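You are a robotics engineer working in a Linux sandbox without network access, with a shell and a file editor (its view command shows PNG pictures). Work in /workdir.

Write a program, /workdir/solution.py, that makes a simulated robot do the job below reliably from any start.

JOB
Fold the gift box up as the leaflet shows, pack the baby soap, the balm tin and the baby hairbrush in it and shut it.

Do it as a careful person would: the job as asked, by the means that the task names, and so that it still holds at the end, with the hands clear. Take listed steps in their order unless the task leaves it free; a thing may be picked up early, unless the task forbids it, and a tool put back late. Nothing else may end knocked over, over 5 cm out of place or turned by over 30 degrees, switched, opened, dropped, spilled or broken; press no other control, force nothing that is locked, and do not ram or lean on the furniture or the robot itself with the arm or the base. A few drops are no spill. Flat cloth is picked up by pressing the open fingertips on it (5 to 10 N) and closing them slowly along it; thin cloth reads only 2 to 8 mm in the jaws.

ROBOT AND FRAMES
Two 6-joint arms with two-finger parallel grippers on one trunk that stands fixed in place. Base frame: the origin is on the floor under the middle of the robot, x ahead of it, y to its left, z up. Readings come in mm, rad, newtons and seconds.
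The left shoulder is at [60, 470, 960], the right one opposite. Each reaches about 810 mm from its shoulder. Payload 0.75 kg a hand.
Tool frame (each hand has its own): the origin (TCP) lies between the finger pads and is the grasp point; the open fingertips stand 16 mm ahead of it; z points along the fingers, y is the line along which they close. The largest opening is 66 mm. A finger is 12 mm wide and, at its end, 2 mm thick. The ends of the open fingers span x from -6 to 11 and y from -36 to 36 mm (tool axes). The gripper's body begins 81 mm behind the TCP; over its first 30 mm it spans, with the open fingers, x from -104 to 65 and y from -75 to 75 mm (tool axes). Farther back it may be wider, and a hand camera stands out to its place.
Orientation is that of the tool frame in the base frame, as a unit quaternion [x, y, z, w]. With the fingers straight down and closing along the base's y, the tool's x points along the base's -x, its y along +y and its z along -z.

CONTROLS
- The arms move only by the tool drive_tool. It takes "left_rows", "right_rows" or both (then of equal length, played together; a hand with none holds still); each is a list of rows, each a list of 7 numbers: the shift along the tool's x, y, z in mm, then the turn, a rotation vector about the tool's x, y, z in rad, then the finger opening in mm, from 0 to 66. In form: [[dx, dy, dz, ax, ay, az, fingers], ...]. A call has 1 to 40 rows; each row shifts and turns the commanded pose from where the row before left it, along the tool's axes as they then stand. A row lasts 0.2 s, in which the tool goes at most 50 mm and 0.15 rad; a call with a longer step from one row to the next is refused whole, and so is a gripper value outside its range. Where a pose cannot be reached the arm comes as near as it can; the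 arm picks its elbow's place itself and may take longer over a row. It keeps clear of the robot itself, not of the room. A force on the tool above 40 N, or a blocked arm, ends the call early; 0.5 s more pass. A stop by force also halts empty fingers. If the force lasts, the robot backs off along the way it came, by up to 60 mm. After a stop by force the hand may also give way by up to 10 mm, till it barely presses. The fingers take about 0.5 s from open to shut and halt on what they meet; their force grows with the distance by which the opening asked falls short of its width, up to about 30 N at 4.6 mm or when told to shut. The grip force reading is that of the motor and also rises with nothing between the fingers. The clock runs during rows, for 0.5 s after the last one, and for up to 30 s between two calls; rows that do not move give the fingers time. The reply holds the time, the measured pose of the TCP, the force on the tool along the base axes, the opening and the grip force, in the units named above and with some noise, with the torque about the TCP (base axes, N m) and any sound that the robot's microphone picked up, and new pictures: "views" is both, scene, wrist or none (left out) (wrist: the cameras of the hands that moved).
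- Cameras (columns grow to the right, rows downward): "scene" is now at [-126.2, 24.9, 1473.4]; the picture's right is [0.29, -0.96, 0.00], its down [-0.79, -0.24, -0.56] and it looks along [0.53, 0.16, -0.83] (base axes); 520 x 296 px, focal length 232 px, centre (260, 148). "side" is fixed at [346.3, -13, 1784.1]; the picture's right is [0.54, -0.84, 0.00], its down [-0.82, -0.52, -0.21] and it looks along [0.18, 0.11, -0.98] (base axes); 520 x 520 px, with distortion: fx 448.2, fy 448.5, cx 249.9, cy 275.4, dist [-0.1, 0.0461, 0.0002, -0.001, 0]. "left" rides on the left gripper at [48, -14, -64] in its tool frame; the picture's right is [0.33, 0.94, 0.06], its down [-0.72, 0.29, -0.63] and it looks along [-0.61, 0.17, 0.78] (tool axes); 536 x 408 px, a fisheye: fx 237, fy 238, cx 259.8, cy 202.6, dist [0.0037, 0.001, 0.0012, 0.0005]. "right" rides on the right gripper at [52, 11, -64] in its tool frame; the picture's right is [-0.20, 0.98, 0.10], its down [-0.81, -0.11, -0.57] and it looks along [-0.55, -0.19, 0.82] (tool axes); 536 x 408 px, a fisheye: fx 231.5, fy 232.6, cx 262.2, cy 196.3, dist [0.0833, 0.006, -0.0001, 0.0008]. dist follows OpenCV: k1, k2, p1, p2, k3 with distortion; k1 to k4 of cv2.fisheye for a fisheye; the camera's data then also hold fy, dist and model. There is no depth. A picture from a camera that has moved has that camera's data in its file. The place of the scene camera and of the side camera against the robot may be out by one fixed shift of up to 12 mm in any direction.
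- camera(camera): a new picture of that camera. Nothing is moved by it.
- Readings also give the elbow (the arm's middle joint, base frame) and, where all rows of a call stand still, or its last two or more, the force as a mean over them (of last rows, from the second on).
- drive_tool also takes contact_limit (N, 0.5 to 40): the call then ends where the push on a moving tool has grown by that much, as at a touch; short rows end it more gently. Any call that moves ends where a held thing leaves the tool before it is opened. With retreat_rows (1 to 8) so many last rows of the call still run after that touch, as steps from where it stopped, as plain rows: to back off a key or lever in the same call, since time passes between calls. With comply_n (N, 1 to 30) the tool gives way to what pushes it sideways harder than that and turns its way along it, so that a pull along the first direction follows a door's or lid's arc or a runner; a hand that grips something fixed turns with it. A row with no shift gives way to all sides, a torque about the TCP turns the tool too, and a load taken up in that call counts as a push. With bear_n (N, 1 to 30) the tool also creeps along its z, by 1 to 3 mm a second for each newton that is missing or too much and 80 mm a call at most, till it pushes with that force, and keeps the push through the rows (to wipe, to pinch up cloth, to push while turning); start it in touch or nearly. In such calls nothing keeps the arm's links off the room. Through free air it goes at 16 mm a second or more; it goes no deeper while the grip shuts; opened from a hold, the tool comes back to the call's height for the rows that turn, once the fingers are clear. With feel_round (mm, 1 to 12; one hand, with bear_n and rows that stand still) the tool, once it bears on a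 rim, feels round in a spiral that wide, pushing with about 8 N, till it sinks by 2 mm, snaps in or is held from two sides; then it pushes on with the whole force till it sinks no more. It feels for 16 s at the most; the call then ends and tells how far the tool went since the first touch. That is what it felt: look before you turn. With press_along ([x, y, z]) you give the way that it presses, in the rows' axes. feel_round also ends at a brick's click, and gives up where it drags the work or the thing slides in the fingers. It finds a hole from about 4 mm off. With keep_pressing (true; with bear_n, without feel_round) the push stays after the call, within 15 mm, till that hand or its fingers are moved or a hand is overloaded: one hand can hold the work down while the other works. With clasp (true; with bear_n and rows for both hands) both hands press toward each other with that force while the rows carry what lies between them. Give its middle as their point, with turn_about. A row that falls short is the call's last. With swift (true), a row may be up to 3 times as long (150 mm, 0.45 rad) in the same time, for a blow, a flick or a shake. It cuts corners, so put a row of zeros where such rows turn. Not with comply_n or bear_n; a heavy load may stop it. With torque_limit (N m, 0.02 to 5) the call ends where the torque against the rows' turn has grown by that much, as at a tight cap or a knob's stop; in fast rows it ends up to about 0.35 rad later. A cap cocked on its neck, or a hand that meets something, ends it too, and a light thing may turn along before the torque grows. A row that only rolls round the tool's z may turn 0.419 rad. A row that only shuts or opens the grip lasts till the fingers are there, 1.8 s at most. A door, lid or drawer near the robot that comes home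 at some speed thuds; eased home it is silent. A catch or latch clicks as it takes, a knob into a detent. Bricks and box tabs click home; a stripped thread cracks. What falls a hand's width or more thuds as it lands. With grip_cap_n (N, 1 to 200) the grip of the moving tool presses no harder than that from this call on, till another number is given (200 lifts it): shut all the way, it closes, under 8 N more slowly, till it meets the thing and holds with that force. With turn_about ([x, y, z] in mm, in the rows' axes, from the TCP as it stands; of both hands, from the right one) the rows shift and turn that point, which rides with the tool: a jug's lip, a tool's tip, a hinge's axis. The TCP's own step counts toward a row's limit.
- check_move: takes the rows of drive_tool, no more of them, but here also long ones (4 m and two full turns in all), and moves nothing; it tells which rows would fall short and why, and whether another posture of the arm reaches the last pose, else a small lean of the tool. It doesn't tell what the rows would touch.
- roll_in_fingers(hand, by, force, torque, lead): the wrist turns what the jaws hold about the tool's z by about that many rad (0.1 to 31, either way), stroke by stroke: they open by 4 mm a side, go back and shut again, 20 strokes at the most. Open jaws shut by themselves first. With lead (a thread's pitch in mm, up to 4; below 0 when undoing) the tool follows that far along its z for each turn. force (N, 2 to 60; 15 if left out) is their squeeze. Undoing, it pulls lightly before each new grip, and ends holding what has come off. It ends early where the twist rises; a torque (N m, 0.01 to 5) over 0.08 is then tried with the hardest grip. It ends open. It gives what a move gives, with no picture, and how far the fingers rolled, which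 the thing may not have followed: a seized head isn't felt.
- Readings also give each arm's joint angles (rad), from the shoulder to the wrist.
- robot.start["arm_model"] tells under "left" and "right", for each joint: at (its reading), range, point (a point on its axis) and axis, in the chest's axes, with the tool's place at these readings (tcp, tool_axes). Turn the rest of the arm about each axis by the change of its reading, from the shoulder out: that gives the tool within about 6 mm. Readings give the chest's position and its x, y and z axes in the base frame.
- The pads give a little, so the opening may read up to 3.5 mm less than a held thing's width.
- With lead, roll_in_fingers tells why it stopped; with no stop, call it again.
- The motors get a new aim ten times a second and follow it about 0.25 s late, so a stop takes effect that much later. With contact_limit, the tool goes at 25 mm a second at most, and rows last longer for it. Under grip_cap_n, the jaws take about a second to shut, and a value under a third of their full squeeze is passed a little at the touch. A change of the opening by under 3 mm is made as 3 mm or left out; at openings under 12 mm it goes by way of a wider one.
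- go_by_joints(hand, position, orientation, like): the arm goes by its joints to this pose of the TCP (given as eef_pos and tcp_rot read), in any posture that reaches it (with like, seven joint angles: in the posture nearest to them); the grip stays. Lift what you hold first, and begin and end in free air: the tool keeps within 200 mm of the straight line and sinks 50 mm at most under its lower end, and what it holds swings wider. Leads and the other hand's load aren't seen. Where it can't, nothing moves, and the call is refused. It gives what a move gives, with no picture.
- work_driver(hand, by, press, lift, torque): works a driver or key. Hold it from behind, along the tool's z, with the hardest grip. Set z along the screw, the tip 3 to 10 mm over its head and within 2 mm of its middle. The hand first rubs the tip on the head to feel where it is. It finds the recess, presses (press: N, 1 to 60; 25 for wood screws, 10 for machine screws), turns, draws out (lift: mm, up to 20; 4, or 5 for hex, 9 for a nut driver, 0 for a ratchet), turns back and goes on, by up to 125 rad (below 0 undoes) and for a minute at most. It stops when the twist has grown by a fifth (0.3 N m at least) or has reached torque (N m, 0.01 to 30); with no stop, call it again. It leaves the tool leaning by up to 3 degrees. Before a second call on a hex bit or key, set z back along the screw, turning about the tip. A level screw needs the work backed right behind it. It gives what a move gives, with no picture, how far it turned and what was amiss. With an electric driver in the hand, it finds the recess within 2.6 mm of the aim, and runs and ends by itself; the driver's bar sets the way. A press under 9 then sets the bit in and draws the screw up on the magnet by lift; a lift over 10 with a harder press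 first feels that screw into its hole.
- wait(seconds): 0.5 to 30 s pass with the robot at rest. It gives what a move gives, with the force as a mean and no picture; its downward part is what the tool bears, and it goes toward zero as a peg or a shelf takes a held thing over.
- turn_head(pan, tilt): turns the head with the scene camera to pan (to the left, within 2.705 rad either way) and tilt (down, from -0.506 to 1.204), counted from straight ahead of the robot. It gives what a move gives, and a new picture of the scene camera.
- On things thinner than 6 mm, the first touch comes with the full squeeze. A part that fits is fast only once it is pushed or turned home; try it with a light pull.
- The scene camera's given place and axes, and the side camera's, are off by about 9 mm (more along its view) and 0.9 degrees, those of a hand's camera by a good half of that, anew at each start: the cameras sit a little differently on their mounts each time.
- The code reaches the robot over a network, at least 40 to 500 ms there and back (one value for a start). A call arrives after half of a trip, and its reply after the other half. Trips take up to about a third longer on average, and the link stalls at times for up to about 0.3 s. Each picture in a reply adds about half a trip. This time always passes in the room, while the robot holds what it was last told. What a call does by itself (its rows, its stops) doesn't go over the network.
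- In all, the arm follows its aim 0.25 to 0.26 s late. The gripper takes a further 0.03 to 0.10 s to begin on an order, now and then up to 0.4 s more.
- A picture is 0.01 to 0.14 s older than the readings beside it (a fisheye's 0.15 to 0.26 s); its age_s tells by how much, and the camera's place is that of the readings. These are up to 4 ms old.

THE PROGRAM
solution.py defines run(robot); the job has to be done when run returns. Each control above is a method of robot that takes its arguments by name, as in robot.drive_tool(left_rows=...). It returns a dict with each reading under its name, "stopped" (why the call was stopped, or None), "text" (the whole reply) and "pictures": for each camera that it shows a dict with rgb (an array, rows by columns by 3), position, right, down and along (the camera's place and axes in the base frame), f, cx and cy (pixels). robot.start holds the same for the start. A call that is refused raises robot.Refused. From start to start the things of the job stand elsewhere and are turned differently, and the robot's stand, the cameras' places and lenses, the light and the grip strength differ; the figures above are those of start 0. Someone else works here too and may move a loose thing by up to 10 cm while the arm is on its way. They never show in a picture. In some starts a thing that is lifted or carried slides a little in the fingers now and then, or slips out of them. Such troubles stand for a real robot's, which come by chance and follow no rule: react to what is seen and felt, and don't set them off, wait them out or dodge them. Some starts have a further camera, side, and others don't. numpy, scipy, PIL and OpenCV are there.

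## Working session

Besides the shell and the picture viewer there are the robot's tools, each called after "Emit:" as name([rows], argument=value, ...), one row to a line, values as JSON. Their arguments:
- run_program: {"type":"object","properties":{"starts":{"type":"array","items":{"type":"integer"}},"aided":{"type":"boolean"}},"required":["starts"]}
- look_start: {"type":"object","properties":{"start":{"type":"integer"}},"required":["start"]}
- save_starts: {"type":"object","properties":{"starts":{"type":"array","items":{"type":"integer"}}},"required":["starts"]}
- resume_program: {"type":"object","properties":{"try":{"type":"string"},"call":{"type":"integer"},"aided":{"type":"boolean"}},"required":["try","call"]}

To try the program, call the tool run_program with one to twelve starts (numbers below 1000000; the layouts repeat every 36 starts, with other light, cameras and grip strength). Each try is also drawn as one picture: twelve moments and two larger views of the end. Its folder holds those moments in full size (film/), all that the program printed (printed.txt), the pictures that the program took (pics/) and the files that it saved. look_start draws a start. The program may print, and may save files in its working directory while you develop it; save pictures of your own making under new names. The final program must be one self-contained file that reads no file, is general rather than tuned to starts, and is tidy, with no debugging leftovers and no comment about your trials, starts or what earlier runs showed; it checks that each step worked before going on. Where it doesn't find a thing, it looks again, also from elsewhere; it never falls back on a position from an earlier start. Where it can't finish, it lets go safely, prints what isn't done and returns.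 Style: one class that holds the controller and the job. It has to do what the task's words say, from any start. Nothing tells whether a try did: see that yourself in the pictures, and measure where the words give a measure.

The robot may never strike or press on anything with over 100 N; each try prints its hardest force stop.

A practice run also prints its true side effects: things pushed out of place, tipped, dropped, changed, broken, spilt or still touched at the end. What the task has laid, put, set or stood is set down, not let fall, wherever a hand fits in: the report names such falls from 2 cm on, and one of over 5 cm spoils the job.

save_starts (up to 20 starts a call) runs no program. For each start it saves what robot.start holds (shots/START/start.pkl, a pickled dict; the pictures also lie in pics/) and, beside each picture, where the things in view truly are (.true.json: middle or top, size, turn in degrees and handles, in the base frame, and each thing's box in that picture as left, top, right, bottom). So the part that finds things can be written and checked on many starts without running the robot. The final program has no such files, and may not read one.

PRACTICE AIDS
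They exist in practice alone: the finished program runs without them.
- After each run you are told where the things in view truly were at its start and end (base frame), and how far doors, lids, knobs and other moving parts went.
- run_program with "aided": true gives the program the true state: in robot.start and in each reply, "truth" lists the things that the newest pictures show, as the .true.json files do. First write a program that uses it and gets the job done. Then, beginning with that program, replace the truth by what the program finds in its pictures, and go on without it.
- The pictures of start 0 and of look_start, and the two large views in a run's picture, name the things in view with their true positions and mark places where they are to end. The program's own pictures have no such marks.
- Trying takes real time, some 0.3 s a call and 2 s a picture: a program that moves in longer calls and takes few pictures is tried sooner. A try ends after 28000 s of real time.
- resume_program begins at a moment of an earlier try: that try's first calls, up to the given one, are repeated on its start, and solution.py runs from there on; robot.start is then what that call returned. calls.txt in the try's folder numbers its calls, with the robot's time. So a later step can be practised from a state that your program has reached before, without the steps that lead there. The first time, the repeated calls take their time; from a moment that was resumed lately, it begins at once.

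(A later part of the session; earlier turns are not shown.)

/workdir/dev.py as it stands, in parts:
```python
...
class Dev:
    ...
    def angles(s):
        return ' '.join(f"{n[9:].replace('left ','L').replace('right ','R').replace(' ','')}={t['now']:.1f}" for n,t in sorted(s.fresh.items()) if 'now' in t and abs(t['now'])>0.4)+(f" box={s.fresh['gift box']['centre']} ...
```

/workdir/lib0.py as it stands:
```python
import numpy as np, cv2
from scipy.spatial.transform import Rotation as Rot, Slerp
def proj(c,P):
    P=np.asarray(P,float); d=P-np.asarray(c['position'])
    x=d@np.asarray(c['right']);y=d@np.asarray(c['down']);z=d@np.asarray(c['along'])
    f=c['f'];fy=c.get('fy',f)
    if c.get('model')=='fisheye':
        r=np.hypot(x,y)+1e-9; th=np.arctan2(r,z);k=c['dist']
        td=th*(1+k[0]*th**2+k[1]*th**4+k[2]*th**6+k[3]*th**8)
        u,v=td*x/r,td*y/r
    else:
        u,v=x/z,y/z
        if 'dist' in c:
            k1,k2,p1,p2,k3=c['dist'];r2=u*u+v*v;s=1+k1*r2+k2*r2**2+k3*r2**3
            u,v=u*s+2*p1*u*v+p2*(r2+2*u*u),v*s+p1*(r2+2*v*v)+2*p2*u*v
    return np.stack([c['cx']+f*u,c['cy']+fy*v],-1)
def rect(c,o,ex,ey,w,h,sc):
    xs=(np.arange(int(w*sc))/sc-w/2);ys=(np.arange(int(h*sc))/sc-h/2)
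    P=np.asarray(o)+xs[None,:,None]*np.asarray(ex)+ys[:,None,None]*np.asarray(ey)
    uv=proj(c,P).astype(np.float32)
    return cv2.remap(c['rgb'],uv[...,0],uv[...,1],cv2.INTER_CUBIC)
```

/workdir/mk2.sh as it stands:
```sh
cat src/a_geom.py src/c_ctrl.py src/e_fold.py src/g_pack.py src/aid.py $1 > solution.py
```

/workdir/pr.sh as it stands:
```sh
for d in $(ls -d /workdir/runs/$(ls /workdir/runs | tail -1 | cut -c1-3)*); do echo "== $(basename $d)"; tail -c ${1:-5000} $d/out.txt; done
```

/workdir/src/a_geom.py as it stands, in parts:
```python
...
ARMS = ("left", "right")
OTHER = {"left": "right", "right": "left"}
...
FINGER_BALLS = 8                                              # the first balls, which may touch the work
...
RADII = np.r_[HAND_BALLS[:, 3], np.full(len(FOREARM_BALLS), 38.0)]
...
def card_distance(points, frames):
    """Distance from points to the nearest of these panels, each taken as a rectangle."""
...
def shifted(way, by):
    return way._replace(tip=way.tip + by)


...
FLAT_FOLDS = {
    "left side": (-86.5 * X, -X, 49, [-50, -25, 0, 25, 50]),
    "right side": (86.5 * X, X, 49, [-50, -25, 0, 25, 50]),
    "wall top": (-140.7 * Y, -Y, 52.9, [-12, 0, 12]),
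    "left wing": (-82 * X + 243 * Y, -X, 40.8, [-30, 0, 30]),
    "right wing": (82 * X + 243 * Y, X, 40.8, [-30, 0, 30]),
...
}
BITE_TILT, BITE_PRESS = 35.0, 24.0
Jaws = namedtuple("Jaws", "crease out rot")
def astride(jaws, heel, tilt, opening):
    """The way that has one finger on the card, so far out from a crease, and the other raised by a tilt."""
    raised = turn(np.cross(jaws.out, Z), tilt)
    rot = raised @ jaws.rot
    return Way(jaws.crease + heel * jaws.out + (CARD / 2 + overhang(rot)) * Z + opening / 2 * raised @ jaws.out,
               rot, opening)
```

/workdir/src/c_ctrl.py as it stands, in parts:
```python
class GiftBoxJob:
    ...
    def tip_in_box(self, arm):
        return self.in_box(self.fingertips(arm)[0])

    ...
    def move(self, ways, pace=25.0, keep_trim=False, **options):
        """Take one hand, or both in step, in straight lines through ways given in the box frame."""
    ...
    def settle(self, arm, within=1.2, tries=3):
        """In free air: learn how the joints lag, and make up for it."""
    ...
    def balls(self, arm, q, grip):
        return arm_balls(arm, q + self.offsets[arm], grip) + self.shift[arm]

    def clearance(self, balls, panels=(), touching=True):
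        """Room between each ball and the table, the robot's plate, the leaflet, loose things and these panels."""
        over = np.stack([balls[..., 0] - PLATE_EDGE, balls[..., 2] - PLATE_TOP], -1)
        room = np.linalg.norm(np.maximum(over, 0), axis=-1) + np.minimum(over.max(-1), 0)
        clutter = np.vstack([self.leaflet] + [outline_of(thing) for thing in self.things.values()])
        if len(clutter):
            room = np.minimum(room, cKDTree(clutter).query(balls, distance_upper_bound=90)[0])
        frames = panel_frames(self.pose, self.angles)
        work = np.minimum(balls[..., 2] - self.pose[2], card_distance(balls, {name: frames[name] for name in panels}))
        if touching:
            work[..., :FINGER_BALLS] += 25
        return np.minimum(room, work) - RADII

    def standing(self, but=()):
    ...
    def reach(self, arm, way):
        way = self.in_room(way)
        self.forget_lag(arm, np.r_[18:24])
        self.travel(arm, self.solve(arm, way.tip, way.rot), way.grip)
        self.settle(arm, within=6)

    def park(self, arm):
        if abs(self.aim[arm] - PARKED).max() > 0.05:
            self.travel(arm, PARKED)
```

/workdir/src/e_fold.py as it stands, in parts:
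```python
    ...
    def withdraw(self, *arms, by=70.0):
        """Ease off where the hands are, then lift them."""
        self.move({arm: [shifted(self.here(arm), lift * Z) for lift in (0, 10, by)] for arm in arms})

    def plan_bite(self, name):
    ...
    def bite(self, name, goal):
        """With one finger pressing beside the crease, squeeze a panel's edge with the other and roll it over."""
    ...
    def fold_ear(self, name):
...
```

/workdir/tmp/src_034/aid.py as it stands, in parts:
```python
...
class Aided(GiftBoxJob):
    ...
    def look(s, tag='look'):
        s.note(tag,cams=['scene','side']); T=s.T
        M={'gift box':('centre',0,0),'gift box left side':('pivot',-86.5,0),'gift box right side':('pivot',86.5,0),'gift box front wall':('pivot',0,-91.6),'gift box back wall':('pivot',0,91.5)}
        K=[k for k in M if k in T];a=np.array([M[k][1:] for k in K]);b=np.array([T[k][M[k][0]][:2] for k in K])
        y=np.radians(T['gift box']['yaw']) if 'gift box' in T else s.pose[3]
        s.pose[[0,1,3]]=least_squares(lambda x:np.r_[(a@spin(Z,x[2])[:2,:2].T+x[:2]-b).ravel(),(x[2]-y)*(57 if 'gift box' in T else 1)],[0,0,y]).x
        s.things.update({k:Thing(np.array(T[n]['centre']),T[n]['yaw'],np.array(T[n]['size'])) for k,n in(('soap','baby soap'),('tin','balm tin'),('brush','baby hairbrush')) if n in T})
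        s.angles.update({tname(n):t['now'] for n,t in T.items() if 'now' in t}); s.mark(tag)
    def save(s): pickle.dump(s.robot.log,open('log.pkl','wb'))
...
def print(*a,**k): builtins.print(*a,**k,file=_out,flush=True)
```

```bash
cd /workdir && cat src/e_fold.py src/g_pack.py src/aid.py x.py
```

```text
    # ---- Folding

    def hold_down(self, arm, hold, force):
        above, down = hold
        self.reach(arm, above)
        self.move({arm: [Way(down.tip + 7 * Z, down.rot)]})
        self.settle(arm, within=2.5)
        down = down._replace(push=-force * Z)
        self.move({arm: [down]}, pace=4)
        return down

    def here(self, arm):
        tip, rot = self.fingertips(arm)
        return Way(self.in_box(tip), spin(Z, -self.pose[3]) @ rot, self.grip[arm])

    def withdraw(self, *arms, by=70.0):
        """Ease off where the hands are, then lift them."""
        self.move({arm: [shifted(self.here(arm), lift * Z) for lift in (0, 10, by)] for arm in arms})

    def plan_bite(self, name):
        middle, out, width, places = FLAT_FOLDS[name]
        options = []
        for place, sway, roll in product(places, (-30, -15, 0, 15, 30), (-90, 90)):
            jaws = Jaws(middle + place * np.cross(Z, out), out, pointing(bearing(-out), 0, sway, roll))
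            ways = [astride(jaws, *at) for at in ((width - 62, -2, 66), (-35, BITE_TILT, 50), (-44, 25, 20))]
            options.append(((sway / 15) ** 2 + (place / 70) ** 2, [shifted(ways[0], 70 * Z), *ways], jaws))
        return self.choose(options, self.standing(but=[name]))

    def heel(self, arm, jaws):
        """How far out from the crease the inner finger stands."""
        here = self.here(arm)
        across = here.rot[:, 1] * np.sign(here.rot[:, 1] @ jaws.out)
        return (here.tip - self.opening(arm) / 2 * across - jaws.crease) @ jaws.out

    def opening(self, arm):
        return self.reading[arm + "_grip_width"]

    def bite(self, name, goal):
        """With one finger pressing beside the crease, squeeze a panel's edge with the other and roll it over."""
        arm, (_, _, jaws) = self.plan_bite(name)
        width, angle = FLAT_FOLDS[name][2], self.angles[name]
        edge, height = width * np.cos(np.radians(angle)) + angle / 30, width * np.sin(np.radians(angle))
        level = astride(jaws, max(edge - 62, -45), -2.2 if angle < 6 else 1, 66)
        self.park(OTHER[arm])
        self.reach(arm, shifted(level, 70 * Z))
        self.move({arm: [shifted(level, (6 + height) * Z)]})
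        self.settle(arm)
        self.move({arm: [shifted(level, 5 * Z)]}, pace=15)
        self.move({arm: [level, level._replace(push=-BITE_PRESS * Z)]}, pace=3)
        if angle < 6:
            steps = [(tilt, 9) for tilt in (-2.2, 0.5, 5, 9, 13, 17, 22, 28, BITE_TILT)]
        elif angle <= 30:
            steps = [(1, 9), (10, 11), (22, 12), (BITE_TILT, 12)]
        else:
            steps = [(1, 9), (15, 16)] + [(BITE_TILT, 20)] * 2 + [(min(BITE_TILT, 185 - goal), 20)] * (angle > 50)
        for n, (tilt, cap) in enumerate(steps):
            heel, opening = self.heel(arm, jaws), self.opening(arm)
            if angle <= 30 and opening < edge + 0.5:
                break
            least = max(opening - 13, 19, -heel * np.sin(np.radians(goal)) / np.sin(np.radians(goal - BITE_TILT)) - 3,
                        (edge + 1) * (angle <= 30))
            way = astride(jaws, heel, tilt, max(least, opening - np.interp(angle, (20, 45), (0 if n else 3, 13))))
            self.move({arm: [way._replace(grip=least, push=-BITE_PRESS * Z)] * (1 if n else 4)},
                      pace=np.interp(angle, (5, 25), (1.2, 3)), grip_cap_n=float(cap))
        self.note("t%d w%.0f/%.0f h%.1f" % (tilt, self.opening(arm), least, self.heel(arm, jaws)), arm)
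        heel = self.heel(arm, jaws)
        self.move({arm: [astride(jaws, heel, tilt, opening)._replace(push=-12 * Z)
                         for opening in np.arange(66, self.opening(arm) - 1, -5)[::-1]]}, grip_cap_n=200)
        self.withdraw(arm)

    def plan_ear(self, name, angle=142):
        side = PANELS[name].parent
        (up, inward), out = self.side_axes(side), unit(PANELS[name].hinge)
        crease, options = PANELS[side].hinge + PANELS[name].hinge + 29 * up, []
        sweep = np.radians(np.linspace(self.angles[name] - 18, angle, 10))
        for rot, cost in zip(ANY_TURNS, ANY_COSTS):
            ends = np.vstack([finger_section(rot, up, 18), finger_section(rot, up, -5)])
            ways = []
            for a in sweep:
                radial, ahead = np.cos(a) * out + np.sin(a) * inward, np.cos(a) * inward - np.sin(a) * out
                tip = crease + (38 - ends.mean(0) @ radial) * radial - ((ends @ ahead).max() + CARD / 2) * ahead
                ways.append(Way(tip, rot, 0.0, 1.4 * ahead * bool(ways)))
            ways = [Way(ways[0].tip + 50 * Z, rot), *ways]
            options.append((cost, ways[:2] + ways[4::3], ways))
        return self.pair(options, [(0, -out[1] * y) for y in (35, 65)], name, propped=side)

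    def fold_ear(self, name):
        _, arm, ways, hold = self.plan_ear(name)
        print(_, arm, ways[0].rot[:, 2], hold[1].tip, hold[1].rot[:, 2])
        self.park(arm)
        self.hold_down(OTHER[arm], hold, 10)
        self.reach(arm, ways[0])
        self.settle(arm, within=2.5)
        self.move({arm: ways[1:2]}, pace=15)
        self.move({arm: ways[2:-1]}, pace=7)
        self.track(arm, ways[-1:] * 2, pace=7)
        self.note("ear", arm)
        self.move({arm: [way._replace(push=ZERO) for way in ways[-2:-7:-1]]}, pace=12)
        self.withdraw(arm, by=55)
        self.withdraw(OTHER[arm])

    def plan_front_roll(self):
        """One finger takes the inner wall up, over and down, while the other comes to back the front wall."""
        options = []
        for x, sway, roll in product((-15, 0, 15), (-32, -16, 0, 16, 32), (-90, 90)):
            def way(y, z, ahead, force, lean=20, grip=42.0):
                rot = turn(X, lean) @ pointing(90, 0, sway, roll)
                ahead = np.array([0, np.sin(ahead), np.cos(ahead)])
                return Way(np.array([x, y, z + overhang(rot)]) - 2.5 * ahead - grip / 2 * turn(X, lean) @ Y,
                           rot, grip, force * ahead)

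            first = np.radians(max(self.angles["front wall"], 17))
            ways = [way(-91.6 - 101 * np.cos(a), 101 * np.sin(a) - 11, a, 2.2) for a in np.linspace(first, np.pi / 2, 5)]
            ways += [way(-91.6 + 41 * np.sin(a), WALL + 41 * np.cos(a), a + np.pi / 2, 6) for a in np.radians((25, 50, 72, 90))]
            for a, lean in zip(np.radians((105, 120, 135, 150, 165)), (18, 14, 9, 4, 0)):
                y = -84.8 + 34 * np.sin(a)
                ways.append(way(y, WALL + 34 * np.cos(a), a + np.pi / 2, 0, lean, (y + 95) / np.cos(np.radians(lean)))
                            ._replace(push=-7 * np.sin(a) * Z))
            behind = shifted(ways[0], -12 * Y)._replace(push=ZERO)
            ways = [shifted(behind, 50 * Z), behind, *ways]
            options.append(((sway / 22) ** 2, ways[1::2], ways))
        return self.pair(options, list(product((-30, 0, 30), (10, 35, 60))), "front wall",
                         lambda _, held: (held[:, 1] / 50) ** 2 + (held[:, 0] / 40) ** 2)

    def roll_front(self):
        _, arm, ways, hold = self.plan_front_roll()
        print(_, arm, ways[0].rot[:, 2], hold[1].tip, hold[1].rot[:, 2])
        self.park(arm)
        self.hold_down(OTHER[arm], hold, 16)
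        self.reach(arm, ways[0])
        self.move({arm: ways[1:2]})
        self.settle(arm, within=2)
        self.move({arm: ways[2:6]}, pace=8)
        for way in ways[6:]:
            self.track(arm, [way])
            self.note("roll", arm)
        pinch = self.here(arm)._replace(grip=0.0)
        self.move({arm: [pinch._replace(tip=np.array([pinch.tip[0], -88.2, 13]))] * 5})
        self.note("pinch", arm)
        print(self.reading[arm + "_grip_width"])
        self.move({arm: [self.here(arm)._replace(grip=24.0)] * 3})
        self.withdraw(*ARMS)

    # ---- Sliding the box over the table

    def plan_stroke(self, arm, spots, step):
        """The best way to press on one of these spots and carry it along with a step of the box's pose."""
        shift, options = step[:3] @ spin(Z, self.pose[3]), []
        for cost, (above, down), _ in self.holds(arm, spots):
            tips = [spin(Z, t * step[3]) @ down.tip + t * shift for t in np.linspace(0, 1, 4)]
            pushes = DRAG_FORCE * (0.5 * unit(np.gradient(tips, axis=0)) - Z)
            ways = [above, *[Way(tip, down.rot, 0.0, push) for tip, push in zip(tips, pushes)]]
            options.append((cost + abs(down.tip[1] - spots[0][1]) / 40 + abs(down.tip[0]) / 40, ways, None))
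        rated = self.rate(arm, options, self.standing())
        return rated[0][1][1] if rated else None

    def plan_slide(self, gap):
        """Strokes that take the box some of the way: of both hands, which can turn it too, else of one."""
        flat = set(PANELS) - set(self.standing())
        ends = {"right": (("inner wall", -170), ("front wall", -116), ("floor", -30), ("floor", 40)),
                "left": (("flap", 333), ("lid", 280), ("lid", 220))}
        spots = {arm: [(x, y) for name, y in ends[arm] if name in flat for x in (0, -40)] for arm in ARMS}
        for share in (1, 0.6):
            strokes = {arm: self.plan_stroke(arm, spots[arm], share * gap) for arm in ARMS}
            if all(strokes.values()):
                return strokes
        for share, arm in product((1, 0.6, 0.3), ARMS):
            stroke = self.plan_stroke(arm, [(0, 116), (0, 0), (0, 228)], share * gap * [1, 1, 0, 0])
            if stroke:
                return {arm: stroke}
        raise Setback("the box is out of reach")

    def slide_box(self, goal):
        for _ in range(8):
            gap = (goal - self.pose) * [1, 1, 0, 1]
            if np.hypot(*gap[:2]) < 13 and abs(gap[3]) < 0.06:
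                return
            strokes = self.plan_slide(gap)
            for arm in ARMS:
                self.park(arm)
            for arm, ways in strokes.items():
                self.hold_down(arm, ways[:2], DRAG_FORCE)
            self.move({arm: ways[1:2] for arm, ways in strokes.items()})
            self.move({arm: ways[2:] for arm, ways in strokes.items()}, pace=6)
            self.note("slid", arm)
            self.withdraw(*strokes)
            self.look()
        raise Setback("the box does not slide as it should")

    # ---- Carrying the loose things

    def plan_carry(self, name, places):
        """The best arm, grasp and release that take a thing to one of these places (cost, x, y, heading)."""
        thing = self.things.pop(name)
        centre, heading = self.in_box(thing.centre), thing.heading - np.degrees(self.pose[3])
        grasps = []
        for about, lean, sway in product(range(0, 360, 30 if name == "tin" else 180), range(-40, 41, 10), (-10, 0, 10)):
            rot = pointing(heading + about, lean, sway)
            opening = min(66.0, thing.size[1] + 20)
            height = 2 + overhang(rot) + opening / 2 * abs(rot[2, 1])
            tip = np.r_[centre[:2], 13] + rot[:, 2] * (height - 13) / rot[2, 2]
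            grasp = Way(tip, rot, opening)
            grasps.append(((lean / 25) ** 2 + (sway / 8) ** 2, [shifted(grasp, 80 * Z), grasp], None))
        best = (np.inf,)
        for arm in ARMS:
            options = []
            for (cost, (_, (_, grasp), _), _), (own, x, y, turned) in product(self.rate(arm, grasps, self.standing())[:40], places):
                rot = turn(Z, turned - heading)
                release = Way(rot @ (grasp.tip - centre) + [x, y, centre[2]], rot @ grasp.rot, thing.size[1] + 9)
                options.append((cost + own, [shifted(release, 80 * Z), release], (grasp, release)))
            for cost, option, _ in self.rate(arm, options, self.standing())[:1]:
                best = min(best, (cost, arm, *option[2]), key=lambda b: b[0])
        self.things[name] = thing
        return best

    def carry(self, name, places):
        _, arm, grasp, release = self.plan_carry(name, places)
        print(name, _, arm, grasp.rot[:, 2], release.tip)
        self.park(OTHER[arm])
        self.reach(arm, shifted(grasp, 80 * Z))
        self.move({arm: [shifted(grasp, 28 * Z)]})
        self.settle(arm, within=2)
        self.move({arm: [grasp]}, pace=10)
        self.move({arm: [grasp._replace(grip=0.0)] * 6}, grip_cap_n=9)
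        print(self.reading[arm + "_grip_width"])
        held, placed = grasp._replace(grip=0.0), release._replace(grip=0.0)
        self.things.pop(name)
        self.move({arm: [shifted(held, 15 * Z), shifted(held, 80 * Z)]}, pace=15)
        self.reach(arm, shifted(placed, 80 * Z))
        self.settle(arm, within=2.5)
        self.move({arm: [shifted(placed, 12 * Z), placed._replace(push=-1.5 * Z)]}, pace=12)
        print(self.reading[arm + "_grip_width"], self.miss(arm))
        self.move({arm: [release] * 3}, grip_cap_n=200)
        self.withdraw(arm, by=80)

import pickle, time
np.set_printoptions(precision=2, suppress=True, linewidth=200)
exec(open('/workdir/cal.py').read())
class Logged:
    def __init__(s, robot): s.robot=robot; s.start=robot.start; s.Refused=robot.Refused; s.log=[dict(tag='start',r=robot.start)]
    def __getattr__(s, name):
        def call(**k):
            r=getattr(s.robot,name)(**k); s.log.append(dict(tag=name,r=r))
            if name=='drive_tool':
                for l in r['text'].split('\n'):
                    if 'reach' in l or 'short' in l or 'sound' in l or 'heard' in l or 'click' in l: print('   !',len(s.log)-1,l[:200])
            return r
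        return call
def tname(n): return n[9:].replace('lid wing','wing').replace('lid flap','flap')
class Aided(GiftBoxJob):
    def __init__(s, robot, resume=None):
        super().__init__(Logged(robot))
        if resume:
            import glob
            L=pickle.load(open(glob.glob(f'/workdir/runs/{resume[0]}*')[0]+'/log.pkl','rb'))
            s.__dict__.update(eval([e for e in L if e['tag']==resume[1] and 'state' in e][-1]['state'],{**globals(),'array':lambda a,shape=None,dtype=None:np.array(a,dtype).reshape(shape or np.shape(a)),'float64':float,'uint8':np.uint8,'inf':np.inf}))
            return
        x=[t for t in robot.start['truth'] if t['name']=='gift box'][0]['centre'][0]
        c=CAL[min(CAL,key=lambda k:abs(k-x))]; s.pose=np.array(c['pose'])
        for a in ARMS: s.offsets[a]=np.radians(c[a][0]); s.shift[a]=np.array(c[a][1])
    def drive(s, steps, **o):
        super().drive(steps, **o)
        s.robot.log[-1]['cmd']={a:dict(qc=inverse(a,*s.command[a]),aim=s.aim[a].copy(),push=s.push[a],sense=s.sense[a].copy()) for a in steps}
    def settle(s, arm, **k):
        m=np.linalg.norm(s.miss(arm));n=len(s.robot.log);super().settle(arm,**k);s.robot.log[0].setdefault('settle',[]).append((arm[0],round(m,1),round(np.linalg.norm(s.miss(arm)),1),len(s.robot.log)-n))
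    def mark(s, tag):
        with np.printoptions(precision=9,threshold=99999):
            s.robot.log[-1].update(tag=tag,state=repr({k:v for k,v in s.__dict__.items() if k not in('robot','reading','T')}))
        pass
    def note(s, tag, arm=None, cams=None):
        s.T={}
        for c in cams or [arm or 'scene']:
            s.T.update({t['name']:t for t in s.robot.camera(camera=c)['truth']}); s.robot.log[-1]['tag']=tag
        I=lambda a:','.join('%.0f'%x for x in a); R=spin(Z,s.pose[3]); b=s.T.get('gift box')
        print(f'#{len(s.robot.log)-1}',tag,*[f"{a[0]}:m({I(s.miss(a))}) F({I(np.array(s.reading[a+'_force'])@R)})" for a in ([arm]+[OTHER[arm]]*int(s.push[OTHER[arm]].any()) if arm else [])],
              *[f"{tname(n).replace('left ','L').replace('right ','R').replace(' ','')}={t['now']:.0f}" for n,t in sorted(s.T.items()) if 'now' in t and abs(t['now']-s.angles[tname(n)])>1.5],
              f"box({I(s.in_box(b['centre']))},{b['yaw']-np.degrees(s.pose[3]):.0f},t{b['tilt']})" if b and (abs(s.in_box(b['centre'])).max()>1.5 or b['tilt'] or abs(b['yaw']-np.degrees(s.pose[3]))>1) else '')
    def look(s, tag='look'):
        s.note(tag,cams=['scene','side']); T=s.T
        M={'gift box':('centre',0,0),'gift box left side':('pivot',-86.5,0),'gift box right side':('pivot',86.5,0),'gift box front wall':('pivot',0,-91.6),'gift box back wall':('pivot',0,91.5)}
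        K=[k for k in M if k in T];a=np.array([M[k][1:] for k in K]);b=np.array([T[k][M[k][0]][:2] for k in K])
        y=np.radians(T['gift box']['yaw']) if 'gift box' in T else s.pose[3]
        s.pose[[0,1,3]]=least_squares(lambda x:np.r_[(a@spin(Z,x[2])[:2,:2].T+x[:2]-b).ravel(),(x[2]-y)*(57 if 'gift box' in T else 1)],[0,0,y]).x
        s.things.update({k:Thing(np.array(T[n]['centre']),T[n]['yaw'],np.array(T[n]['size'])) for k,n in(('soap','baby soap'),('tin','balm tin'),('brush','baby hairbrush')) if n in T})
        s.angles.update({tname(n):t['now'] for n,t in T.items() if 'now' in t}); s.mark(tag)
    def save(s): pickle.dump(s.robot.log,open('log.pkl','wb'))
import builtins
_out=open('out.txt','w')
def print(*a,**k): builtins.print(*a,**k,file=_out,flush=True)
def test(self,name,steps,want=25,inw=0,pace=1.2):
    arm,(_,_,jaws)=self.plan_bite(name);out=jaws.out;width=FLAT_FOLDS[name][2]
    level=astride(jaws,width-62,steps[0][0],66);press=want
    self.park(OTHER[arm]);self.reach(arm,shifted(level,70*Z));self.move({arm:[shifted(level,6*Z)]});self.settle(arm)
    self.move({arm:[level,level._replace(push=-press*Z)]},pace=3);o=[];lc=None
    for tilt,cap,n in steps:
        press+=0.6*(want-self.reading[arm+'_force'][2])
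        way=astride(jaws,self.heel(arm,jaws),tilt,self.opening(arm)-(3 if not o else 0))._replace(grip=width-1,push=-press*Z-inw*out)
        self.move({arm:[way]*n},pace=pace if tilt>1 else 1.5,**({'grip_cap_n':cap} if cap!=lc else {}));lc=cap
        w=self.opening(arm);o.append('%.1f/%.0f/F%.0f'%(w,self.reading[arm+'_gripper_force'],self.reading[arm+'_force'][2]))
        if w<width+.5: break
    print(name,arm,'sway%.0f'%np.degrees(np.arccos(-jaws.rot[2,2])),'q5=%.1f'%self.joints(arm)[4],*o)
    self.move({arm:[self.here(arm)._replace(grip=66.)]*3},grip_cap_n=200);self.withdraw(arm);self.look()
def run(robot):
    j=Aided(robot)
    try:
        j.look('0')
        for n in('right side','right wing'):
            try: test(j,n,[(-2.6,9,4),(0.5,9,1),(6,12,1),(15,14,1),(24,14,1)],inw=3,pace=.7)
            except Setback as e: print(n,e)
    except Exception as e: print(repr(e))
    finally: j.save()
```

```bash
cd /workdir && cat vis.py cal.py show.py dry.py; ls tmp; ls runs | tail -30
```

```text
from scipy.spatial import cKDTree
from scipy.ndimage import map_coordinates
from scipy.optimize import least_squares
CARD=1.0
def sym(h): return h+[(-x,y) for x,y in h[::-1]]
def mirror(p): return [(-x,y) for x,y in p[::-1]]
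SIDE=[(86.5,-88.2),(135.5,-88.2),(135.5,88.2),(86.5,88.2)]
FEAR=[(90.5,-147.3),(123.5,-147.3),(133.6,-127.4),(133.6,-88.2),(90.5,-88.2)]
BEAR=[(90.5,88.2),(133.6,88.2),(133.6,126.1),(123.5,146.1),(90.5,146.1)]
WING=[(82,147.5),(96.6,153.7),(108.8,167.3),(122.8,192.9),(122.8,292.6),(82,309)]
# name: parent, hinge point, hinge axis, outline
PANELS={
 'base':(None,None,None,sym([(86.5,-91.6),(86.5,91.5)])),
 'sideR':('base',(86.5,0),(0,-1),SIDE),'sideL':('base',(-86.5,0),(0,1),mirror(SIDE)),
 'fearR':('sideR',(0,-88.2),(-1,0),FEAR),'fearL':('sideL',(0,-88.2),(-1,0),mirror(FEAR)),
 'bearR':('sideR',(0,88.2),(1,0),BEAR),'bearL':('sideL',(0,88.2),(1,0),mirror(BEAR)),
 'front':('base',(0,-91.6),(-1,0),sym([(87.5,-140.7),(87.5,-91.6)])),
 'top':('front',(0,-140.7),(-1,0),sym([(84,-147.5),(84,-140.7)])),
 'inner':('top',(0,-147.5),(-1,0),sym([(29.8,-193.6),(31.8,-196.5),(63.3,-196.5),(65.3,-193.6),(80.8,-193.6),(83.6,-147.5)])),
 'back':('base',(0,91.5),(1,0),sym([(87.5,91.5),(87.5,140.5)])),
 'lid':('back',(0,140.5),(1,0),sym([(82,140.5),(82,315.9)])),
 'wingR':('lid',(82,0),(0,-1),WING),'wingL':('lid',(-82,0),(0,1),mirror(WING)),
 'flap':('lid',(0,313.8),(1,0),sym([(77.8,313.8),(65.1,356)])),
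}
def to_pixels(c,d):
    x,y,z=d[...,0],d[...,1],d[...,2]
    if c.get('model')=='fisheye':
        r=np.hypot(x,y)+1e-9;t=np.arctan2(r,z);k=c['dist'];t2=t*t
        s=t*(1+t2*(k[0]+t2*(k[1]+t2*(k[2]+t2*k[3]))))/r
        u,v=x*s,y*s
    else:
        z=np.maximum(z,1e-3);u,v=x/z,y/z
        if 'dist' in c:
            k1,k2,p1,p2,k3=c['dist'];r2=u*u+v*v;s=1+k1*r2+k2*r2**2+k3*r2**3
            u,v=u*s+2*p1*u*v+p2*(r2+2*u*u),v*s+p1*(r2+2*v*v)+2*p2*u*v
    return np.stack([c['cx']+c['f']*u,c['cy']+c.get('fy',c['f'])*v],-1)
def to_rays(c,px):
    m=(np.asarray(px,float)-[c['cx'],c['cy']])/[c['f'],c.get('fy',c['f'])]
    if c.get('model')=='fisheye':
        r=np.linalg.norm(m,axis=-1)+1e-9;t=r.copy();k=c['dist']
        for _ in range(12):
            t2=t*t;t=0.5*t+0.5*r/(1+t2*(k[0]+t2*(k[1]+t2*(k[2]+t2*k[3]))))
        return np.concatenate([m*(np.sin(t)/r)[...,None],np.cos(t)[...,None]],-1)
    d=np.concatenate([m,np.ones_like(m[...,:1])],-1)
    if 'dist' in c:
        for _ in range(8): d[...,:2]+=(px-to_pixels(c,d))/c['f']
    return d/np.linalg.norm(d,axis=-1,keepdims=True)
def card_edges(c,step=3):
    im=cv2.GaussianBlur(c['rgb'].astype(np.float32),(0,0),0.7)
    r,g=im[...,0],im[...,1]
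    m=cv2.morphologyEx(((g-r)/(g+r+20)>0.17).astype(np.uint8),cv2.MORPH_OPEN,np.ones((3,3)))
    P=[];N=[]
    for k in cv2.findContours(m,cv2.RETR_LIST,cv2.CHAIN_APPROX_NONE)[0]:
        k=k[:,0].astype(float)
        if len(k)<30: continue
        t=np.roll(k,-3,0)-np.roll(k,3,0);t/=np.linalg.norm(t,axis=1)[:,None]+1e-9
        P.append(k[::step]);N.append(np.c_[-t[:,1],t[:,0]][::step])
    if not P: return np.zeros((0,2)),np.zeros((0,2)),m
    P=np.vstack(P);N=np.vstack(N);t=np.arange(-4,5.01,.5)
    S=P[:,None]+t[:,None]*N[:,None]
    a=map_coordinates(r,[S[...,1],S[...,0]],order=1)
    d=np.maximum(a[:,2:]-a[:,:-2],0);w=np.maximum(d-0.6*d.max(1,keepdims=True),0)+1e-9
    off=(w*t[1:-1]).sum(1)/w.sum(1)
    out=a[:,-4:].min(1);ins=a[:,:3].mean(1)
    ok=(out>55)&(out>1.5*ins+15)&(ins>0.01)&(abs(off)<3)
    return (P+(off[:,None]-0.3)*N)[ok],N[ok],m
def panel_frames(pose,ang):
    F={'base':(rz(pose[3]),np.array(pose[:3],float))}
    for n,(par,hp,ax,_) in PANELS.items():
        if par:
            R,p=F[par];a=np.radians(ang.get(n,0.));A=rx(a*ax[0]) if ax[0] else ry(a*ax[1]);h=np.array([*hp,0.])
            F[n]=(R@A,p+R@(h-A@h))
    return F
NAMES=list(PANELS)
def _edges():
    E=[];S=[]
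    for i,n in enumerate(NAMES):
        o=np.array(PANELS[n][3],float)
        for j,z in enumerate((-CARD/2,CARD/2)):
            for a,b in zip(o,np.roll(o,-1,0)):
                k=int(np.ceil(np.linalg.norm(b-a)/3))
                S+=[(len(E),t,2*i+j) for t in np.arange(k)/k]
                E.append((i,*a,z,*b,z))
    return np.array(E),np.array(S)
EDGES,SAMPLES=_edges()
def edge_ends(pose,ang):
    F=panel_frames(pose,ang);i=EDGES[:,0].astype(int)
    R=np.array([F[n][0] for n in NAMES])[i];p=np.array([F[n][1] for n in NAMES])[i]
    return np.einsum('nij,nj->ni',R,EDGES[:,1:4])+p,np.einsum('nij,nj->ni',R,EDGES[:,4:7])+p
def silhouette(c,cp,cR,A,B):
    e=SAMPLES[:,0].astype(int);D=(B-A)[e];P=A[e]+SAMPLES[:,1:2]*D
    d=(P-cp)@cR;u=to_pixels(c,d).clip(-3000,3000)
    h,w=c['rgb'].shape[:2];m=np.zeros((h*2,w*2),np.uint8)
    cut=np.flatnonzero(np.diff(SAMPLES[:,2]))+1
    loops=np.split(np.round((u*2+.5)*16).astype(np.int32),cut)
    for a,b in zip(loops[::2],loops[1::2]):
        for l in (a,b,(a+b)//2): cv2.fillPoly(m,[l],1,shift=4)
    D=D/np.linalg.norm(D,axis=1)[:,None]
    u=to_pixels(c,d+1.5*D@cR);t=to_pixels(c,d+2*D@cR)-u;n=np.c_[-t[:,1],t[:,0]]/(np.linalg.norm(t,axis=1)[:,None]+1e-9)
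    ok=(d[:,2]>0.1*np.linalg.norm(d,axis=1))&(u[:,0]>3)&(u[:,0]<w-4)&(u[:,1]>3)&(u[:,1]<h-4)
    u,n,e=u[ok],n[ok],e[ok]
    at=lambda s:m[tuple(np.round((u+s*n)*2+.5).astype(int).T[::-1])]>0
    a,b=at(1.0)|at(3),at(-1.0)|at(-3)
    n=np.where(a[:,None],-n,n);ok=a!=b
    return u[ok],n[ok],e[ok],m
def match(c,cp,cR,A,B,gate):
    u,n,e,_=silhouette(c,cp,cR,A,B)
    if len(u)==0 or len(c['px'])==0: return np.zeros(0,int),np.zeros(0,int)
    k=gate*1.5
    d,i=cKDTree(np.c_[u,k*n]).query(np.c_[c['px'],k*c['nr']])
    ok=np.flatnonzero(d<gate)
    return ok,e[i[ok]]
def edge_residual(c,cp,cR,A,B,m):
    n=np.cross(A[m[1]]-cp,B[m[1]]-cp);n/=np.linalg.norm(n,axis=1)[:,None]
    return c['f']*((n@cR)*c['rays'][m[0]]).sum(1)
def prepare(c):
    c=dict(c);c['px'],c['nr'],c['mask']=card_edges(c);c['rays']=to_rays(c,c['px'])
    c['R']=Rot.from_matrix(np.c_[c['right'],c['down'],c['along']]).as_matrix();c['p']=np.array(c['position'],float)
    return c
def expm(v): return Rot.from_rotvec(v).as_matrix()
CAL= {392: {'pose': [392.1988, 60.3413, 737.3333, 0.0814], 'left': ([1.194, 0.517, -0.347, -4.076, -4.006, -8.056], [-15.16, -1.46, -0.03]), 'right': ([-0.116, 0.116, -0.193, 0.51, 2.107, -0.624], [6.06, -0.44, -0.33])}, 457: {'pose': [457.1119, 95.026, 739.6667, 0.2429], 'left': ([0.337, 0.262, -0.215, -1.657, 0.982, -1.315], [1.41, 0.04, 0.35]), 'right': ([-0.739, 0.263, -0.19, 3.353, 3.686, -0.512], [13.19, -4.06, 0.85])}, 440: {'pose': [439.8616, 76.144, 745.6667, -0.4249], 'left': ([0.271, 0.205, 0.075, -0.806, -1.428, -3.548], [-2.67, 1.11, 1.57]), 'right': ([-0.024, -0.276, -0.191, 0.523, 1.002, 1.645], [2.59, -0.12, -1.93])}}
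import sys,pickle,glob
from lib0 import *
# usage: show.py run cam [first last step] ; rectified crop round the box for side cam
run=sorted(glob.glob(f'runs/{sys.argv[1]}*'))[-1];L=pickle.load(open(run+'/log.pkl','rb'));cams=sys.argv[2].split(',')
I=[];b=None
for i,e in enumerate(L):
    for t in e['r'].get('truth') or []:
        if t['name']=='gift box': b=t['centre']
    for cam in cams:
        c=e['r'].get('pictures',{}).get(cam)
        if c is None or i==0: continue
        im=c['rgb']
        if cam in('side','scene'):
            u=proj(c,np.array(b)+[0,0,30]);w=105 if cam=='side' else 70
            im=cv2.warpAffine(im,np.array([[200/w,0,200-u[0]*200/w],[0,200/w,152-u[1]*200/w]]),(400,304),flags=cv2.INTER_CUBIC)
        else: im=cv2.resize(im[::-1,::-1],(400,304),interpolation=cv2.INTER_AREA)
        im=(255*(im[:,:,::-1]/255.)**.75).astype(np.uint8).copy();cv2.putText(im,f"{i} {e['tag']}",(3,14),0,.5,(0,255,255),1);I.append(im)
if len(sys.argv)>3: I=eval('I['+sys.argv[3]+']')
I+=[I[0]*0]*(-len(I)%4) if len(I)>4 else []
cv2.imwrite('tmp/a.png',np.vstack([np.hstack(I[i:i+4]) for i in range(0,len(I),4)]))
# kinematic dry run of solution.py: python3 dry.py START
import sys,pickle,json,time,os
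exec(open('/workdir/solution.py').read());os.chdir('/workdir/tmp')
print=builtins.print
class Fake:
    Refused=RuntimeError
    def __init__(s,n):
        s.start=pickle.load(open(f'/workdir/shots/{n}/start.pkl','rb'));import glob
        T=json.load(open(glob.glob(f'/workdir/shots/{n}/pics/*scene*.true.json')[0]));s.start['truth']=T if isinstance(T,list) else T['things']
        s.r=dict(s.start);s.rows=0
    def drive_tool(s,**k):
        r=s.r=dict(s.r);r['stopped']=None;r['text']=''
        for a in ARMS:
            p=np.array(r[a+'_eef_pos']);R=Rotation.from_quat(r[a+'_tcp_rot']).as_matrix()
            for w in k.get(a+'_rows',[]): p=p+R@w[:3];R=R@Rotation.from_rotvec(w[3:6]).as_matrix();r[a+'_grip_width']=w[6];s.rows+=1
            r[a+'_eef_pos']=p;r[a+'_tcp_rot']=Rotation.from_matrix(R).as_quat();r[a+'_joint angles']=np.insert(inverse(a,p,R),2,0)
        return r
    def camera(s,camera): return s.start
f=Fake(int(sys.argv[1]));t=time.time();run(f);print('cpu',time.time()-t,'rows',f.rows)
a.png
an.py
b.png
ba.pkl
ba.py
ba2.py
ba3.py
ba4.py
ba5.py
cams.pkl
fg.py
fr.py
g.py
id.py
it.py
k.py
l.py
ld.py
log.pkl
m.py
o.py
o.txt
sc.pkl
src_034
sy.py
t.py
tb.py
top.py
top2.py
tr.py
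ty.py
val.py
z.py
025_start32
026_start32
027_start32
028_start32
029_start32
030_start32
031_start32
032_start32
033_start32
034_start32
035_start32
036_start32
037_start32
038_start32
039_start32
040_start32
041_start32
042_start32
043_start32
044_start32
045_start26
045_start32
045_start6
046_start6
047_start6
048_start26
048_start6
049_start26
049_start32
049_start6
```

View /workdir/start0/pics/000_scene.png

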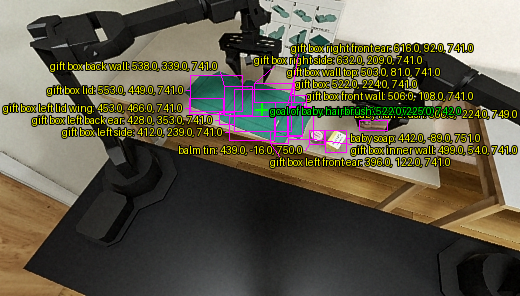

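```bash
cd /workdir && export OMP_NUM_THREADS=1 && python3 - <<'E'
import re
p='src/c_ctrl.py';s=open(p).read()
s=s.replace('''        work = np.minimum(balls[..., 2] - self.pose[2], card_distance(balls, {name: frames[name] for name in panels}))
        if touching:
            work[..., :FINGER_BALLS] += 25
        return np.minimum(room, work) - RADII
''','''        table = balls[..., 2] - self.pose[2] - RADII
        card = card_distance(balls, {name: frames[name] for name in panels}) - RADII
        if touching:
            table[..., :FINGER_BALLS] += 30
            card[..., :FINGER_BALLS] = 3 * card[..., :FINGER_BALLS] + 6
        return np.minimum(room - RADII, np.minimum(table, card))
''')
open(p,'w').write(s)
p='src/e_fold.py';s=open(p).read()
a=s.index('    def bite(self');b=s.index('    def plan_ear')
s=s[:a]+'''    def bite(self, name, goal):
        """With one finger pressing beside the crease, squeeze a panel's edge with the other and roll it over."""
        arm, (_, _, jaws) = self.plan_bite(name)
        width, angle = FLAT_FOLDS[name][2], self.angles[name]
        edge, height = width * np.cos(np.radians(angle)) + angle / 30, width * np.sin(np.radians(angle))
        level, press = astride(jaws, max(edge - 62, -45), -2.6 if angle < 6 else 1, 66), BITE_PRESS
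        self.park(OTHER[arm])
        self.reach(arm, shifted(level, 70 * Z))
        self.move({arm: [shifted(level, (6 + height) * Z)]})
        self.settle(arm)
        if height > 3:
            self.move({arm: [shifted(level, 5 * Z)]}, pace=15)
        self.move({arm: [level, level._replace(push=-press * Z)]}, pace=3)
        if angle < 6:
            for tilt, cap in ((-2.6, 9), (0.5, 9), (6, 12), (15, 14), (24, 14)):
                press += 0.6 * (BITE_PRESS - self.reading[arm + "_force"][2])
                way = astride(jaws, self.heel(arm, jaws), tilt, self.opening(arm) - 3 * (tilt < 0))
                self.move({arm: [way._replace(grip=width - 1, push=-press * Z - 3 * jaws.out)] * (4 if tilt < 0 else 1)},
                          pace=0.7 if tilt > 1 else 1.5, grip_cap_n=cap)
                if self.opening(arm) < width + 0.5:
                    break
        else:
            if angle <= 30:
                steps = [(1, 9), (10, 11), (22, 12), (BITE_TILT, 12)]
            else:
                steps = [(1, 9), (15, 16)] + [(BITE_TILT, 20)] * 2 + [(min(BITE_TILT, 185 - goal), 20)] * (angle > 50)
            for n, (tilt, cap) in enumerate(steps):
                heel, opening = self.heel(arm, jaws), self.opening(arm)
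                if angle <= 30 and opening < edge + 0.5:
                    break
                least = max(opening - 13, 19, -heel * np.sin(np.radians(goal)) / np.sin(np.radians(goal - BITE_TILT)) - 3,
                            (edge + 1) * (angle <= 30))
                way = astride(jaws, heel, tilt, max(least, opening - np.interp(angle, (20, 45), (0 if n else 3, 13))))
                self.move({arm: [way._replace(grip=least, push=-press * Z)] * (1 if n else 4)},
                          pace=np.interp(angle, (5, 25), (1.2, 3)), grip_cap_n=cap)
        print(name,arm,"t%d w%.0f h%.1f" % (tilt, self.opening(arm), self.heel(arm, jaws)),end=' ')
        heel = self.heel(arm, jaws)
        self.move({arm: [astride(jaws, heel, tilt, opening)._replace(push=-12 * Z)
                         for opening in np.arange(66, self.opening(arm) - 1, -5)[::-1]]}, grip_cap_n=200)
        self.withdraw(arm)

'''+s[b:]
open(p,'w').write(s)
p='src/a_geom.py';s=open(p).read()
s=s.replace("BITE_TILT, BITE_PRESS = 35.0, 24.0","BITE_TILT, BITE_PRESS = 35.0, 25.0")
open(p,'w').write(s)
E
cat > x.py <<'E'
def crease(j,name,rest,goal):
    for k in range(9):
        if j.angles[name]>=rest: break
        try: j.bite(name,goal)
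        except Setback as e:
            print(name,e)
            for a in ARMS:
                if j.tip_in_box(a)[2]<40: j.withdraw(a)
        j.look(name)
def run(robot):
    j=Aided(robot,resume=('036','slid'))
    try:
        j.look('0')
        for n in('right side','left side'): crease(j,n,76,147)
        for n in('right front ear','left front ear','right back ear','left back ear'):
            j.fold_ear(n);j.look(n)
    except Exception as e: print(repr(e))
    finally: j.save()
E
sh mk2.sh x.py
```

```text
(no output)
```

Emit:
resume_program(try="036_start32", call=42, aided=true)

```text
start 32: the program ran to its end; ended at 660 s after 273 calls; force stops 1, the hardest at 40 N; side effects: none; picture: runs/050_start32/film.png
truly, at the start (base frame, mm): gift box middle [457.0, 95.0, 740.0], turned 14.0 degrees; baby soap middle [346.0, -157.0, 750.0], turned 79.0 degrees; gift box inside top [457.0, 97.0, 741.0], turned 14.0 degrees; balm tin middle [319.0, -75.0, 748.0], turned 162.0 degrees; baby hairbrush middle [639.0, -236.0, 748.0], turned 158.0 degrees; gift box left side middle [349.0, 68.0, 740.0], turned to 0.0 degrees (shut 90.0, open 0.0); gift box left back ear middle [322.0, 181.0, 740.0], turned to 0.0 degrees (shut 90.0, open 0.0); gift box left front ear middle [378.0, -46.0, 740.0], turned to -0.0 degrees (shut 90.0, open 0.0); gift box inner wall middle [498.0, -72.0, 740.0], turned to 0.0 degrees (shut 90.0, open 0.0); gift box back wall middle [429.0, 208.0, 740.0], turned to -0.0 degrees (shut 90.0, open 0.0); gift box front wall middle [485.0, -18.0, 740.0], turned to -0.0 degrees (shut 90.0, open 0.0); gift box wall top middle [492.0, -45.0, 740.0], turned to -0.0 degrees (shut 90.0, open 0.0); gift box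 right side middle [565.0, 122.0, 740.0], turned to 0.0 degrees (shut 90.0, open 0.0); gift box left lid wing middle [304.0, 294.0, 740.0], turned to 0.0 degrees (shut 90.0, open 0.0); gift box lid middle [402.0, 315.0, 740.0], turned to 0.0 degrees (shut 90.0, open 0.0); gift box right back ear middle [537.0, 234.0, 740.0], turned to 0.0 degrees (shut 90.0, open 0.0)
truly, at the end (base frame, mm): gift box middle [397.0, 35.0, 740.0], turned 5.0 degrees; baby soap middle [379.0, -303.0, 750.0], turned 14.0 degrees; gift box inside top [397.0, 37.0, 741.0], turned 5.0 degrees; balm tin middle [487.0, -310.0, 748.0], turned 103.0 degrees; baby hairbrush middle [639.0, -236.0, 748.0], turned 158.0 degrees; gift box left front ear middle [340.0, -63.0, 771.0], turned to 79.3 degrees (shut 90.0, open 0.0); gift box left back ear middle [323.0, 122.0, 770.0], turned to 80.0 degrees (shut 90.0, open 0.0); gift box left side middle [304.0, 27.0, 763.0], turned to 74.5 degrees (shut 90.0, open 0.0); gift box front wall middle [407.0, -81.0, 740.0], turned to 0.0 degrees (shut 90.0, open 0.0); gift box back wall middle [387.0, 151.0, 740.0], turned to -0.0 degrees (shut 90.0, open 0.0); gift box wall top middle [409.0, -108.0, 740.0], turned to 0.1 degrees (shut 90.0, open 0.0); gift box right front ear middle [472.0, -54.0, 772.0], turned to 75.7 degrees (shut 90.0, open 0.0); gift box left lid wing middle [277.0, 257.0, 740.0], turned to 0.2 degrees (shut 90.0, open 0.0); gift box right back ear middle [457.0, 131.0, 771.0], turned to 86.4 degrees (shut 90.0, open 0.0); gift box inner wall middle [412.0, -136.0, 740.0], turned to 0.2 degrees (shut 90.0, open 0.0); gift box lid middle [378.0, 262.0, 740.0], turned to -0.0 degrees (shut 90.0, open 0.0)
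truly, parts that move: gift box left side turns from 90 (shut) to 0 (open) degrees: 0 at the start, 0 to 144.5 on the way, 74.5 at the end; gift box left back ear turns from 90 (shut) to 0 (open) degrees: 0 at the start, -22.6 to 143.4 on the way, 80 at the end; gift box left front ear turns from 90 (shut) to 0 (open) degrees: -0 at the start, -22.6 to 142.2 on the way, 79.3 at the end; gift box inner wall turns from 90 (shut) to 0 (open) degrees: 0 at the start, 0 to 0.2 on the way, 0.2 at the end; gift box back wall turns from 90 (shut) to 0 (open) degrees: -0 at the start, -0 to 0.1 on the way, -0 at the end; gift box front wall turns from 90 (shut) to 0 (open) degrees: -0 at the start, -0 to 0.2 on the way, 0 at the end; gift box wall top turns from 90 (shut) to 0 (open) degrees: -0 at the start, -0 to 0.1 on the way, 0.1 at the end; gift box right side turns from 90 (shut) to 0 (open) degrees: 0 at the start, 0 to 142 on the way, 72.1 at the end
```

```bash
cd /workdir && sh pr.sh
```

```text
== 050_start32
#2 0 
right side left t24 w59 h-14.7 #18 right side Rside=12 box(-2,1,0,1,t0)
right side left t35 w52 h-12.1 #33 right side Rside=24 box(-4,1,0,0,t0)
right side left t35 w48 h-14.2 #45 right side Rside=32 box(-6,2,0,-0,t0)
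right side stopped in row 3 (left hand): the force on the tool passed its limit at 40 N (the readings are from after the stop); the commanded pose is now the measured one
#55 right side box(-10,2,0,1,t0)
right side left t35 w35 h-8.6 #67 right side Rside=38 box(-7,2,0,0,t0)
right side left t35 w18 h-24.2 #80 right side Rside=67 box(-6,2,0,-1,t0)
right side left t35 w24 h-40.4 #95 right side Rbackear=-3 Rfrontear=-3 Rside=81 box(-4,2,0,-0,t0)
left side right t24 w58 h-10.9 #111 left side Lside=12 
left side right t35 w52 h-7.3 #126 left side Lside=24 
left side right t35 w48 h-6.7 #141 left side Lside=30 
left side right t35 w38 h-3.6 #156 left side Lside=35 box(5,2,0,0,t0)
left side right t35 w19 h-8.4 #171 left side Lside=56 box(3,2,0,-0,t0)
left side right t35 w19 h-25.9 #187 left side Lside=76 
left side right t35 w21 h-35.9 #203 left side Lbackear=-6 Lfrontear=-6 Lside=84 box(2,-1,0,-0,t0)
1.7782951669788138 right [ 0.23  0.39 -0.89] [75.27 65.    2.76] [ 0.2   0.16 -0.97]
#214 ear r:m(-0,-1,-0) F(-2,-2,-0) l:m(-2,0,0) F(-1,1,10) Rfrontear=137 Rside=72 
#219 right front ear Rfrontear=76 Rside=72 
4.164485874294271 right [-0.13  0.22 -0.97] [-76.42  65.     2.76] [-0.2  -0.16 -0.97]
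#234 ear r:m(-1,2,2) F(-1,-2,2) l:m(0,1,1) F(-1,2,15) Lfrontear=142 
#239 left front ear Lfrontear=79 Lside=80 
12.074715731690745 left [-0.13 -0.22 -0.97] [ 71.21 -35.     3.25] [-0.04  0.36 -0.93]
#251 ear l:m(1,-2,-2) F(1,-0,1) r:m(-3,-2,-1) F(-1,-0,10) Rbackear=154 Rside=74 box(-2,-1,0,3,t0)
#256 right back ear Rbackear=86 box(-4,-2,0,2,t0)
4.704864082405131 left [-0.23 -0.39 -0.89] [-62.94 -35.     2.67] [ 0.17  0.2  -0.97]
#268 ear l:m(-0,-2,1) F(1,1,1) r:m(-1,-3,-1) F(-3,-2,10) Lbackear=143 Lside=74 
#273 left back ear Lbackear=80 Lside=74 
```

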